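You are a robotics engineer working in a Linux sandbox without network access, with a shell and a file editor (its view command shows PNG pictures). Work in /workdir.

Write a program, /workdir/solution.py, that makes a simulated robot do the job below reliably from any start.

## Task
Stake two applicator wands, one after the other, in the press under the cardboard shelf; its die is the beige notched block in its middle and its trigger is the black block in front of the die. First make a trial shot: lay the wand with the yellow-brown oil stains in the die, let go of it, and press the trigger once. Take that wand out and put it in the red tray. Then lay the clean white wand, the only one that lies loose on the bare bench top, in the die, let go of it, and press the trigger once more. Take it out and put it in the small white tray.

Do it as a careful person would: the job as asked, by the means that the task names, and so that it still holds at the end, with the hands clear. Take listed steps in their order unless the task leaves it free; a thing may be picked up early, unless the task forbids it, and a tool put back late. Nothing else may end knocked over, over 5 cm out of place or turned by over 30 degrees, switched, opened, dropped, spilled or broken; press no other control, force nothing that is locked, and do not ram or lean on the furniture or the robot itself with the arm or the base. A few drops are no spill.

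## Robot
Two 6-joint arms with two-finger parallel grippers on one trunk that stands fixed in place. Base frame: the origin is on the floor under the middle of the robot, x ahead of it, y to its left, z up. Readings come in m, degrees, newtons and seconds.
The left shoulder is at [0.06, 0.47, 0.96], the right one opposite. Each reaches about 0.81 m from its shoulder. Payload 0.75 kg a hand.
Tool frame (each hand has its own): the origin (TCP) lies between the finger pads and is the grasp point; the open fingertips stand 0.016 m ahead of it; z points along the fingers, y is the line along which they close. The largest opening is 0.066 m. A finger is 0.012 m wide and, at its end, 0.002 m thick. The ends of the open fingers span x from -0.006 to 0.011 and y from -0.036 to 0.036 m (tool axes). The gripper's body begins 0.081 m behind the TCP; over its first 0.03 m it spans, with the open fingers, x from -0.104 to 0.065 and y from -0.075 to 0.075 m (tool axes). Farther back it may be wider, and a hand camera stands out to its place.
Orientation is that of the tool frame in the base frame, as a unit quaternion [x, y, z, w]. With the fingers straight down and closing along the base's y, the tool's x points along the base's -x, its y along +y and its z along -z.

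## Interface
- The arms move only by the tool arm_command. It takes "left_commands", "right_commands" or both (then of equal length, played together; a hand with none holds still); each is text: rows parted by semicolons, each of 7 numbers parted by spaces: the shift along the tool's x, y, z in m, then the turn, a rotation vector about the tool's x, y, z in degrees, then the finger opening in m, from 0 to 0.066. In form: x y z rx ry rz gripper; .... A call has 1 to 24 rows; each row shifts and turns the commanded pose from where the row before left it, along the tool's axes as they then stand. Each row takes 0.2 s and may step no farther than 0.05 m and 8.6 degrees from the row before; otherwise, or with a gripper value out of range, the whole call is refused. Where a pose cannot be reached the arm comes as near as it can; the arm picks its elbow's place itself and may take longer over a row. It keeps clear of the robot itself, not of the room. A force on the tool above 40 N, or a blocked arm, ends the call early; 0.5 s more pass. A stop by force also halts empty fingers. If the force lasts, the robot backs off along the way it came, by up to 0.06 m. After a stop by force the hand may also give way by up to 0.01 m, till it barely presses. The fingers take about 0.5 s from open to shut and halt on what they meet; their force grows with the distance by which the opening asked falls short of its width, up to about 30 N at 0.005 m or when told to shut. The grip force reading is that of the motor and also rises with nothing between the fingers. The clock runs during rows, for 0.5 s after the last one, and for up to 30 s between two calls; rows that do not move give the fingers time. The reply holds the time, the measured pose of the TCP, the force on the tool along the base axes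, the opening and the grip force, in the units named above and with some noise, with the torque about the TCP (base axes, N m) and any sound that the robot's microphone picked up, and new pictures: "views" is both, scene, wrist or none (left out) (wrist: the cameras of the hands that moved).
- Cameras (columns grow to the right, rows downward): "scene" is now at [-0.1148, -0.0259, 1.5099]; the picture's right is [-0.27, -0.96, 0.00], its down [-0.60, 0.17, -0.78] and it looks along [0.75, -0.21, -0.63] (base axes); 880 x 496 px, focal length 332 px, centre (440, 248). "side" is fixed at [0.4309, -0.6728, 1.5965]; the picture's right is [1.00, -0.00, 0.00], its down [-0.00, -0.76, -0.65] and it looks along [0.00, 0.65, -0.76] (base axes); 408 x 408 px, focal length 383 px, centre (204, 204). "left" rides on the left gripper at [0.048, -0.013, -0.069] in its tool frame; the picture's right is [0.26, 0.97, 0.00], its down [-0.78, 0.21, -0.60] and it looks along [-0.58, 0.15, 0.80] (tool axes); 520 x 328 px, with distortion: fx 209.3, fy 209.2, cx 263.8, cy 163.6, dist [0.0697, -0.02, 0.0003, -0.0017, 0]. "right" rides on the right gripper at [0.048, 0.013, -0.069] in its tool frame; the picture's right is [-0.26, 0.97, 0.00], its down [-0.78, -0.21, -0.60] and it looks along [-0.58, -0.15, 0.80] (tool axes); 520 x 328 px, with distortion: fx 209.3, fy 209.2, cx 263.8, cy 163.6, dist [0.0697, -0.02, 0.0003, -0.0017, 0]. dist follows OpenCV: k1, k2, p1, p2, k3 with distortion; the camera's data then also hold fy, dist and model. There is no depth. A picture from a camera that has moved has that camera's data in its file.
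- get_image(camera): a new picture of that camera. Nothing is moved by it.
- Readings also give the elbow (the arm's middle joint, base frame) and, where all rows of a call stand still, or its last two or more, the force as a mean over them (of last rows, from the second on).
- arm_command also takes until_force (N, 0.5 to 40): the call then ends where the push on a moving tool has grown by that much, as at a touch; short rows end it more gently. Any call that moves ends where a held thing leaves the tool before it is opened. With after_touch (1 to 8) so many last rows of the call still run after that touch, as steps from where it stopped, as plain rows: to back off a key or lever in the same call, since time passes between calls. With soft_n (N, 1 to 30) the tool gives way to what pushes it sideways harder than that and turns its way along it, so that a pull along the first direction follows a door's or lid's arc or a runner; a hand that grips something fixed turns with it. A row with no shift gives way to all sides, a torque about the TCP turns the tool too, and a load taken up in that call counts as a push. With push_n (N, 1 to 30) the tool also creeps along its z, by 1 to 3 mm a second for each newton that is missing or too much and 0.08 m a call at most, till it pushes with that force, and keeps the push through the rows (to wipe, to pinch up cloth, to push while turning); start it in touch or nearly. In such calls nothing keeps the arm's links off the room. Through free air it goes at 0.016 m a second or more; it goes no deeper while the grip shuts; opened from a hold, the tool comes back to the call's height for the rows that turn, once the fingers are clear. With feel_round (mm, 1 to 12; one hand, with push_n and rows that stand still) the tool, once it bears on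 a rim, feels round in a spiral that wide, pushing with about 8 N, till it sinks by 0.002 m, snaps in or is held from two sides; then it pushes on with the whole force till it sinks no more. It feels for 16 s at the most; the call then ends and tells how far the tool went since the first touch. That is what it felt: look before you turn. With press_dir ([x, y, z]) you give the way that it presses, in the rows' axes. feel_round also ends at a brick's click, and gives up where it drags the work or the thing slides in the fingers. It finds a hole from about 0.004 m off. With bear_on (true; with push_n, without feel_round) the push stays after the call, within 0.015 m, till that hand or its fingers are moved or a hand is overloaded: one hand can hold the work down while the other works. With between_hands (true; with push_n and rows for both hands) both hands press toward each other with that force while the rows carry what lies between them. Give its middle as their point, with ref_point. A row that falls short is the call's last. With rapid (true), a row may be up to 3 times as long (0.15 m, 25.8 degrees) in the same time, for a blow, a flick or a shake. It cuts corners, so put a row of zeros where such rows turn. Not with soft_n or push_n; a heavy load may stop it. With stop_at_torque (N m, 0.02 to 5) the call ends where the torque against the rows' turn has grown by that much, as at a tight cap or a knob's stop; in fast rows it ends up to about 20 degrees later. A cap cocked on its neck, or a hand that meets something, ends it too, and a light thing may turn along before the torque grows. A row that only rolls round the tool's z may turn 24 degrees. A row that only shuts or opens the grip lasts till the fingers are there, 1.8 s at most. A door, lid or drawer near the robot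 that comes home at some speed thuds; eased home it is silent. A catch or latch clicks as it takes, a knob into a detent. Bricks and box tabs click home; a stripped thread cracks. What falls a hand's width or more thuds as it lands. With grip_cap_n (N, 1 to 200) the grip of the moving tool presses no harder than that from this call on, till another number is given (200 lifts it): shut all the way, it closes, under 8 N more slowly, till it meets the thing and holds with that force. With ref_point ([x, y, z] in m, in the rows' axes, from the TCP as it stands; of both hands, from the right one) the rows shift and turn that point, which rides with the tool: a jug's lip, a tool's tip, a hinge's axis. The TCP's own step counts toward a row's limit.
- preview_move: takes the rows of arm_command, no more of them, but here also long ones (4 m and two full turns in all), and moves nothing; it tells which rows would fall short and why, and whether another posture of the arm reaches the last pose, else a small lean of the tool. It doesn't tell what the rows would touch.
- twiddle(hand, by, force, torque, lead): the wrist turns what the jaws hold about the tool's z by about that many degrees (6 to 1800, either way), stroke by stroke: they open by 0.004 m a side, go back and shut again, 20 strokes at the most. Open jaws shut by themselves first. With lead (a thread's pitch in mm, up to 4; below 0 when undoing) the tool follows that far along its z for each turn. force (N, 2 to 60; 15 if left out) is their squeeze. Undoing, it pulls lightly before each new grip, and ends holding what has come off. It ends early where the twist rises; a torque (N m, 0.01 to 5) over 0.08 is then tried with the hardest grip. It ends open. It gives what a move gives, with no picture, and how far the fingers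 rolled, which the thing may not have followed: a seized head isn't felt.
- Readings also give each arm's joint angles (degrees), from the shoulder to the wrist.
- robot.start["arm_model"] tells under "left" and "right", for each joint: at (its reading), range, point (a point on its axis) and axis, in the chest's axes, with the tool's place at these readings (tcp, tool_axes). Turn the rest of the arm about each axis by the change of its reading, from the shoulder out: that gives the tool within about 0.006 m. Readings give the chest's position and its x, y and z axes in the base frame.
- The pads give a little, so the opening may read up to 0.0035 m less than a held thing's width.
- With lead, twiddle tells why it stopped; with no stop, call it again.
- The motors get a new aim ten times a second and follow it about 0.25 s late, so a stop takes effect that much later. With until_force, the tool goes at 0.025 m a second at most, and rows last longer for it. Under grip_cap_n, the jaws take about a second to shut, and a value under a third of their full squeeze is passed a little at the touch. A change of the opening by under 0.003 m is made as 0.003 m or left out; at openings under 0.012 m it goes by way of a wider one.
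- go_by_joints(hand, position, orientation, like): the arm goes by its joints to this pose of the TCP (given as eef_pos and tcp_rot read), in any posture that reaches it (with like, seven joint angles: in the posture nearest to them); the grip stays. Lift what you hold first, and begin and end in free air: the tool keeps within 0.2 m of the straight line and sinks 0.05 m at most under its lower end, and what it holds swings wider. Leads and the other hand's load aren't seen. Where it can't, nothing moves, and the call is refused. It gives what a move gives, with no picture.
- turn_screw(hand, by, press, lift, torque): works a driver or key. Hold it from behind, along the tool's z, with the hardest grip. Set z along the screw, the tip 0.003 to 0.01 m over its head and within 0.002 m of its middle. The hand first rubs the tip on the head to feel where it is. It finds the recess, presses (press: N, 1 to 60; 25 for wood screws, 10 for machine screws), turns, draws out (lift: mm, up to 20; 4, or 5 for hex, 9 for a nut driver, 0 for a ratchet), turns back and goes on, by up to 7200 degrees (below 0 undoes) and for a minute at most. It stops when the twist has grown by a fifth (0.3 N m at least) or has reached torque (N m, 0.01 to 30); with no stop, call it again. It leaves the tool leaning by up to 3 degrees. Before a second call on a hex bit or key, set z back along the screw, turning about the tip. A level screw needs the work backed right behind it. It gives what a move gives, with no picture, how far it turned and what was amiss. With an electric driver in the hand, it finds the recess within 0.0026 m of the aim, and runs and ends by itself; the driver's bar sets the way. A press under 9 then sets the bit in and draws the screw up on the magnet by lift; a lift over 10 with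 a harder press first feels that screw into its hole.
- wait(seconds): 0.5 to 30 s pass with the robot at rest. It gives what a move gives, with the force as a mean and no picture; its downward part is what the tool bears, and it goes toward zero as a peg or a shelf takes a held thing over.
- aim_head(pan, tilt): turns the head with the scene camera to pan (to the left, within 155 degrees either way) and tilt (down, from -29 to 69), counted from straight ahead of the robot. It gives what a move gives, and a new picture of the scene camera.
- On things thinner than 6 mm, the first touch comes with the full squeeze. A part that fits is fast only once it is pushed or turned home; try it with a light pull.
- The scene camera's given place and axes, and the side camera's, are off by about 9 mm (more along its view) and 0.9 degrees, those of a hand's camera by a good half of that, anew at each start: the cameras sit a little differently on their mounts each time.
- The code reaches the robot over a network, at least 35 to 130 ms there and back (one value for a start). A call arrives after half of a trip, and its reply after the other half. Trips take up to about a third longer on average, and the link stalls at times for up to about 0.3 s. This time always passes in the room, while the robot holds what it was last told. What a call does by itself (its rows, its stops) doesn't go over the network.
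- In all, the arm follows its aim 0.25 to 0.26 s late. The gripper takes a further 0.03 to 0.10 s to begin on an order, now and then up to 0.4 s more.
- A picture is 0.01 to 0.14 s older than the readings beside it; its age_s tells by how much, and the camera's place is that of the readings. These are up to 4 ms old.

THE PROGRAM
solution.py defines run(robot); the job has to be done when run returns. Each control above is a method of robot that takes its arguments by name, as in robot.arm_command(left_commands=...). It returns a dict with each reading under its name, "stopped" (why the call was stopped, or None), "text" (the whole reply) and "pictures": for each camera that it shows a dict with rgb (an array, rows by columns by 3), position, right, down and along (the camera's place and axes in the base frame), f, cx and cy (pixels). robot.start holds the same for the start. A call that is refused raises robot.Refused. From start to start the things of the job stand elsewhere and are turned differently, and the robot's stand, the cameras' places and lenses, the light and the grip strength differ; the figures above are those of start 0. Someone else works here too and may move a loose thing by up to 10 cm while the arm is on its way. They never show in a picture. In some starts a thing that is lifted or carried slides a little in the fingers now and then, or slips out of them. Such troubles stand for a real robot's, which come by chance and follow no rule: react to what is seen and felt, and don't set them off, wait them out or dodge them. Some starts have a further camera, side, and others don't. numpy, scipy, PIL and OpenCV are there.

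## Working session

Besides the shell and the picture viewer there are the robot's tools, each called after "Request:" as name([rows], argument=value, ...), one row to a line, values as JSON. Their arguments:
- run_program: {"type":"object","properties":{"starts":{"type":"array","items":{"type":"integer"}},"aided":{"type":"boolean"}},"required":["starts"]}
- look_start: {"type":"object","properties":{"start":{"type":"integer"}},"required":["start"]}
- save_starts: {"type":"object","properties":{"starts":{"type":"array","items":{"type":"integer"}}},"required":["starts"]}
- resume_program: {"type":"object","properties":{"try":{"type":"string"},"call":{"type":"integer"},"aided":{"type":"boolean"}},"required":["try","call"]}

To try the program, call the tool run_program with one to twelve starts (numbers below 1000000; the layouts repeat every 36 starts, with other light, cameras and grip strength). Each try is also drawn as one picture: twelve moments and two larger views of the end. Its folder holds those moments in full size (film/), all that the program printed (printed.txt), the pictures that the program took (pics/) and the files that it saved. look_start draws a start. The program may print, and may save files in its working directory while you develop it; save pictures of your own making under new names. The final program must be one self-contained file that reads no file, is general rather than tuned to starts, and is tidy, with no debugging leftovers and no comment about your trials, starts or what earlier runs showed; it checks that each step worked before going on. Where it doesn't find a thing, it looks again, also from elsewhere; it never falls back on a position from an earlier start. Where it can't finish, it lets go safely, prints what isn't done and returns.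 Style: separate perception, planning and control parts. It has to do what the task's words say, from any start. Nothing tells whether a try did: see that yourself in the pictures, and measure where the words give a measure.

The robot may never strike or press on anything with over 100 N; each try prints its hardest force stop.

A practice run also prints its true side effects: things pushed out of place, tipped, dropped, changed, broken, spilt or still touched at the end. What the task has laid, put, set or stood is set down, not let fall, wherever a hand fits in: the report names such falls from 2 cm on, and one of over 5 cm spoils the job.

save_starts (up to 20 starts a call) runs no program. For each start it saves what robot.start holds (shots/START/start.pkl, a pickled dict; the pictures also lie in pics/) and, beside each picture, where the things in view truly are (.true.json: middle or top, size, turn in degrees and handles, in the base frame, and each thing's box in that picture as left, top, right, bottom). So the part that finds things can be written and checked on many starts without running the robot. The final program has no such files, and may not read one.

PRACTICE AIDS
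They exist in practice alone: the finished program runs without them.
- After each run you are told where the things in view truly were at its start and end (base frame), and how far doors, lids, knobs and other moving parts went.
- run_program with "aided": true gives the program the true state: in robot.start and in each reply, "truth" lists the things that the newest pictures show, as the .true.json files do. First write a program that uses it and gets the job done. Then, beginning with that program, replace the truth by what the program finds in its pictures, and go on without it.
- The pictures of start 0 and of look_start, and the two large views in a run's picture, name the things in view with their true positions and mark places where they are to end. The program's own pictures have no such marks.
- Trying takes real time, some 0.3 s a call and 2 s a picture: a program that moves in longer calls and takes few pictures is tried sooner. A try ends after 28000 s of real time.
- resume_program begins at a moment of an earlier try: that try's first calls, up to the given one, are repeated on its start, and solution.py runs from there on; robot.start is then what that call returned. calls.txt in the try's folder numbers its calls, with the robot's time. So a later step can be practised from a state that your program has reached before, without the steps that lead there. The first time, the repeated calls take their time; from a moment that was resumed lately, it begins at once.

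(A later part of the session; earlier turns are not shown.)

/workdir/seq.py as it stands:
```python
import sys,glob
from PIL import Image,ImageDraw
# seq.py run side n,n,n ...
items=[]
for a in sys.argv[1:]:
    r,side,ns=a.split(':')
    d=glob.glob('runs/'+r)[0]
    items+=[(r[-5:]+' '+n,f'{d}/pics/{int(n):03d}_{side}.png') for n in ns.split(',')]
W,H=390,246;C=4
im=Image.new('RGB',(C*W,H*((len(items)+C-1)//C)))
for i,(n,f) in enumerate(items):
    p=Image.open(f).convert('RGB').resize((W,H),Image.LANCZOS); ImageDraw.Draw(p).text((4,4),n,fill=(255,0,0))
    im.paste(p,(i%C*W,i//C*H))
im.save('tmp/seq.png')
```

View /workdir/tmp/endv_a.png

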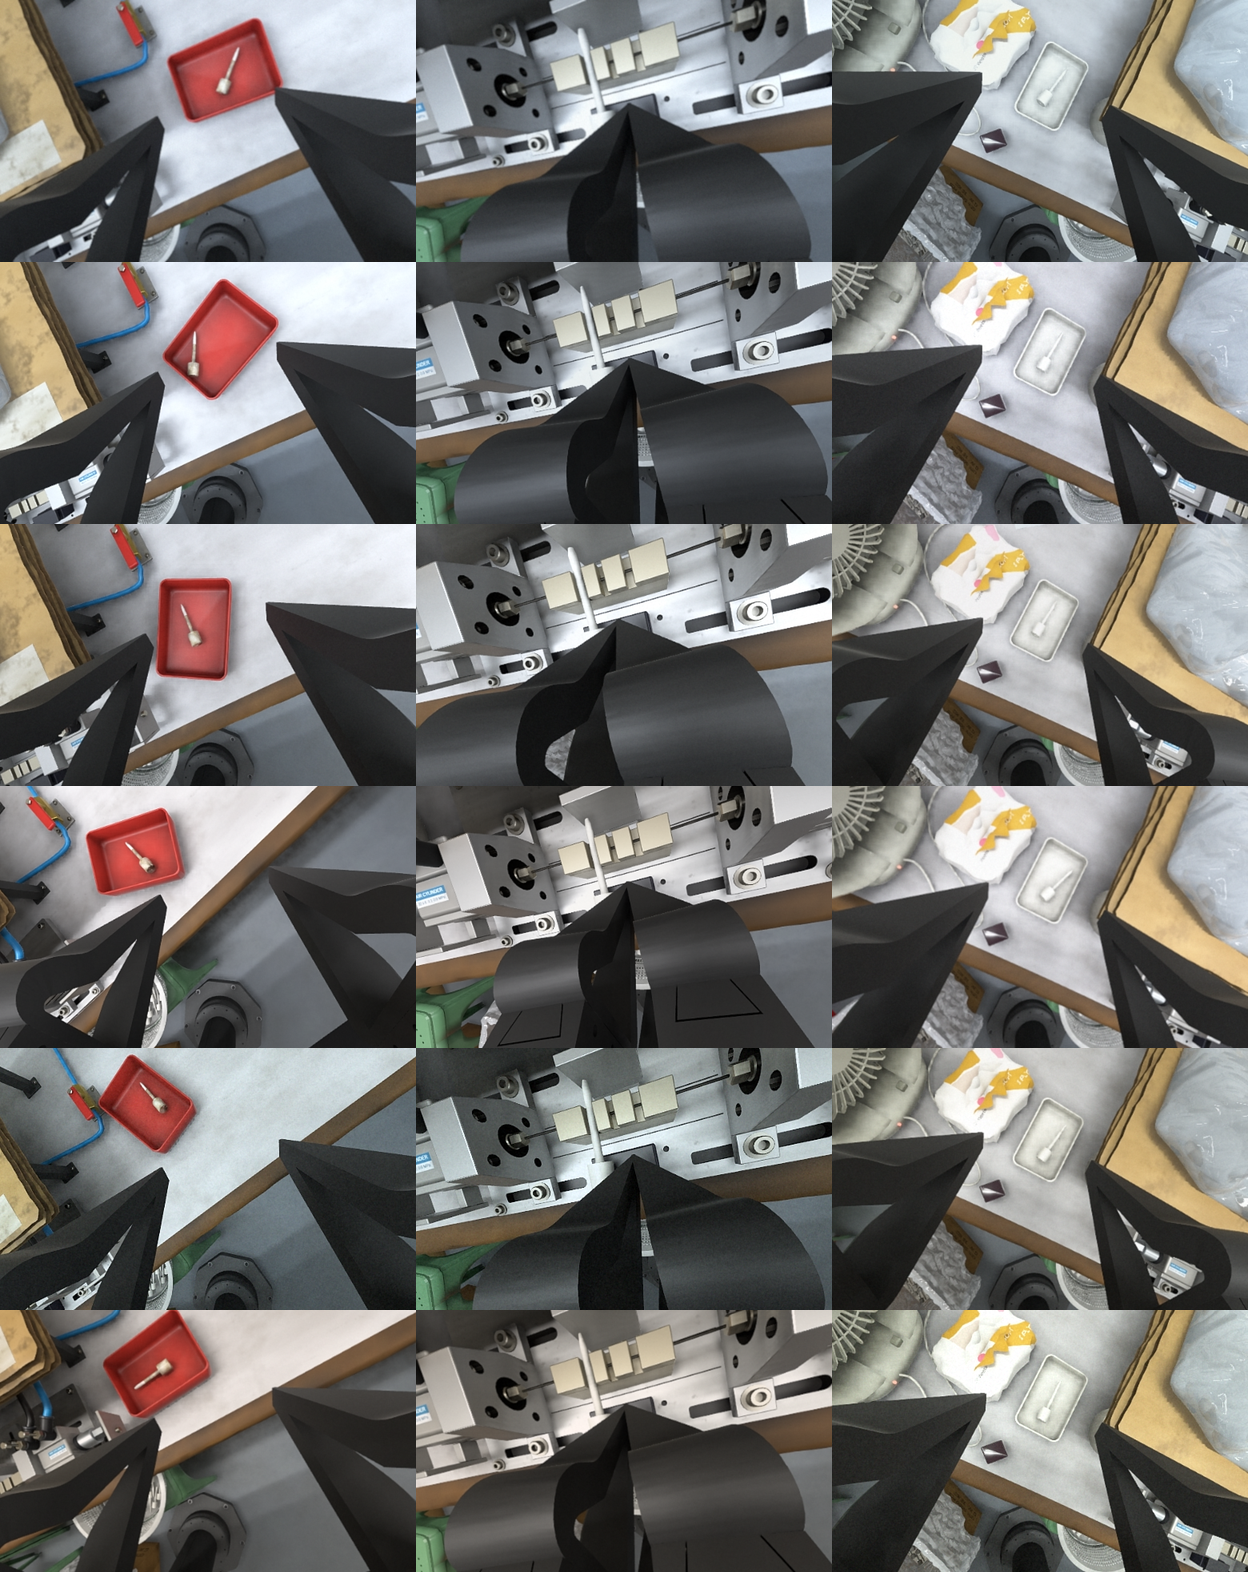

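View /workdir/tmp/endv_b.png

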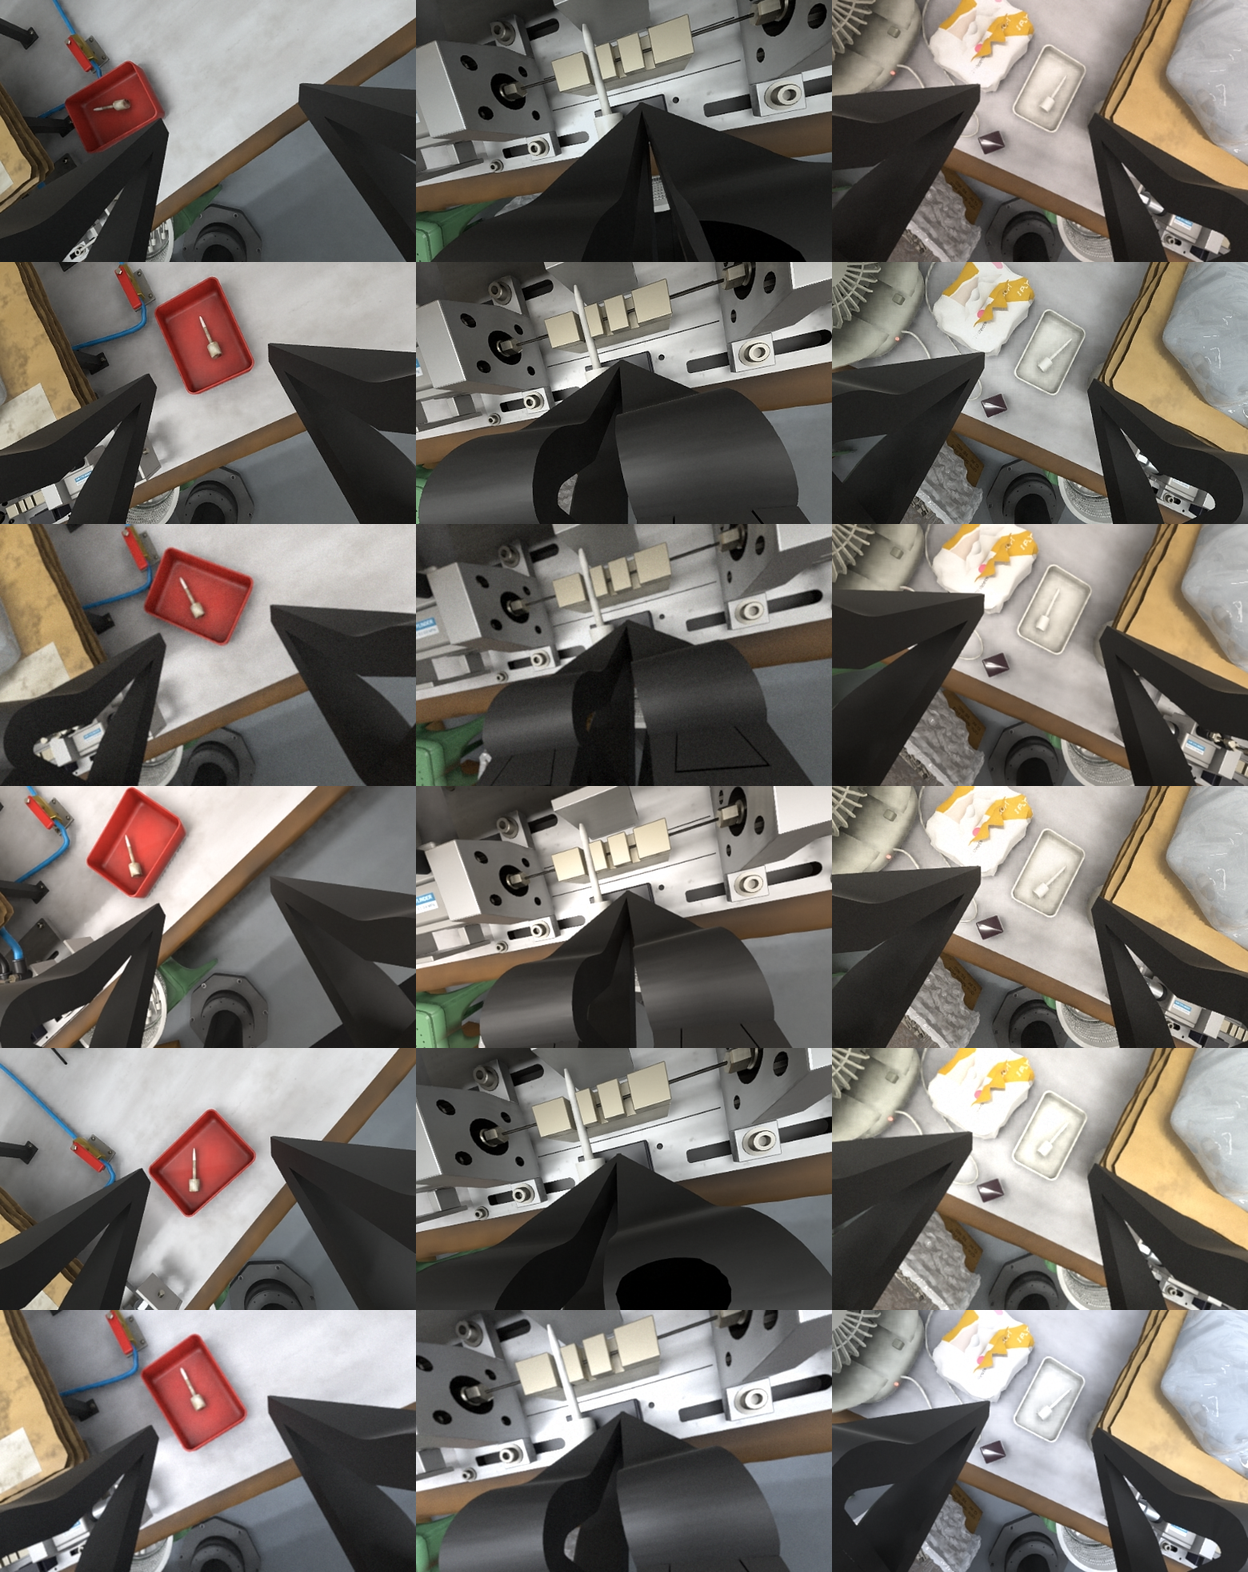

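```bash
cd /workdir && python seq.py 061_start73514:right:123,143,163,320 061_start73514:left:335,339 063_start74140:right:120,142,297 063_start74140:left:313 063_start74375:right:151,174,336 063_start74375:left:356 060_start73088:right:124,144
```

```text
(no output)
```

View /workdir/tmp/seq.png

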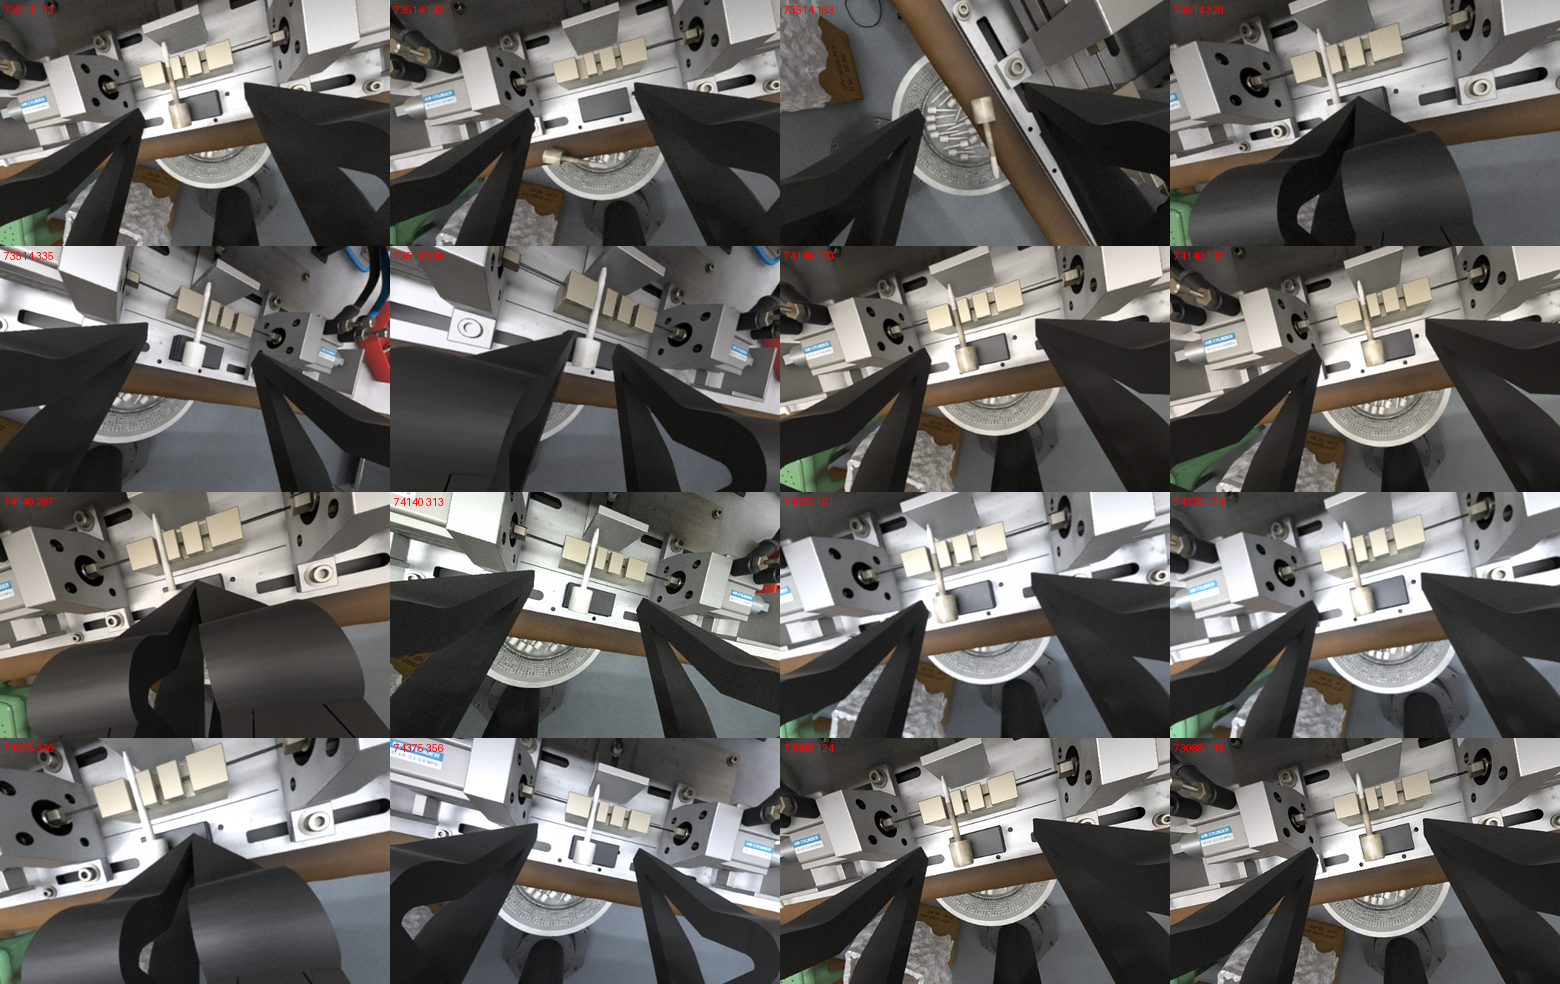

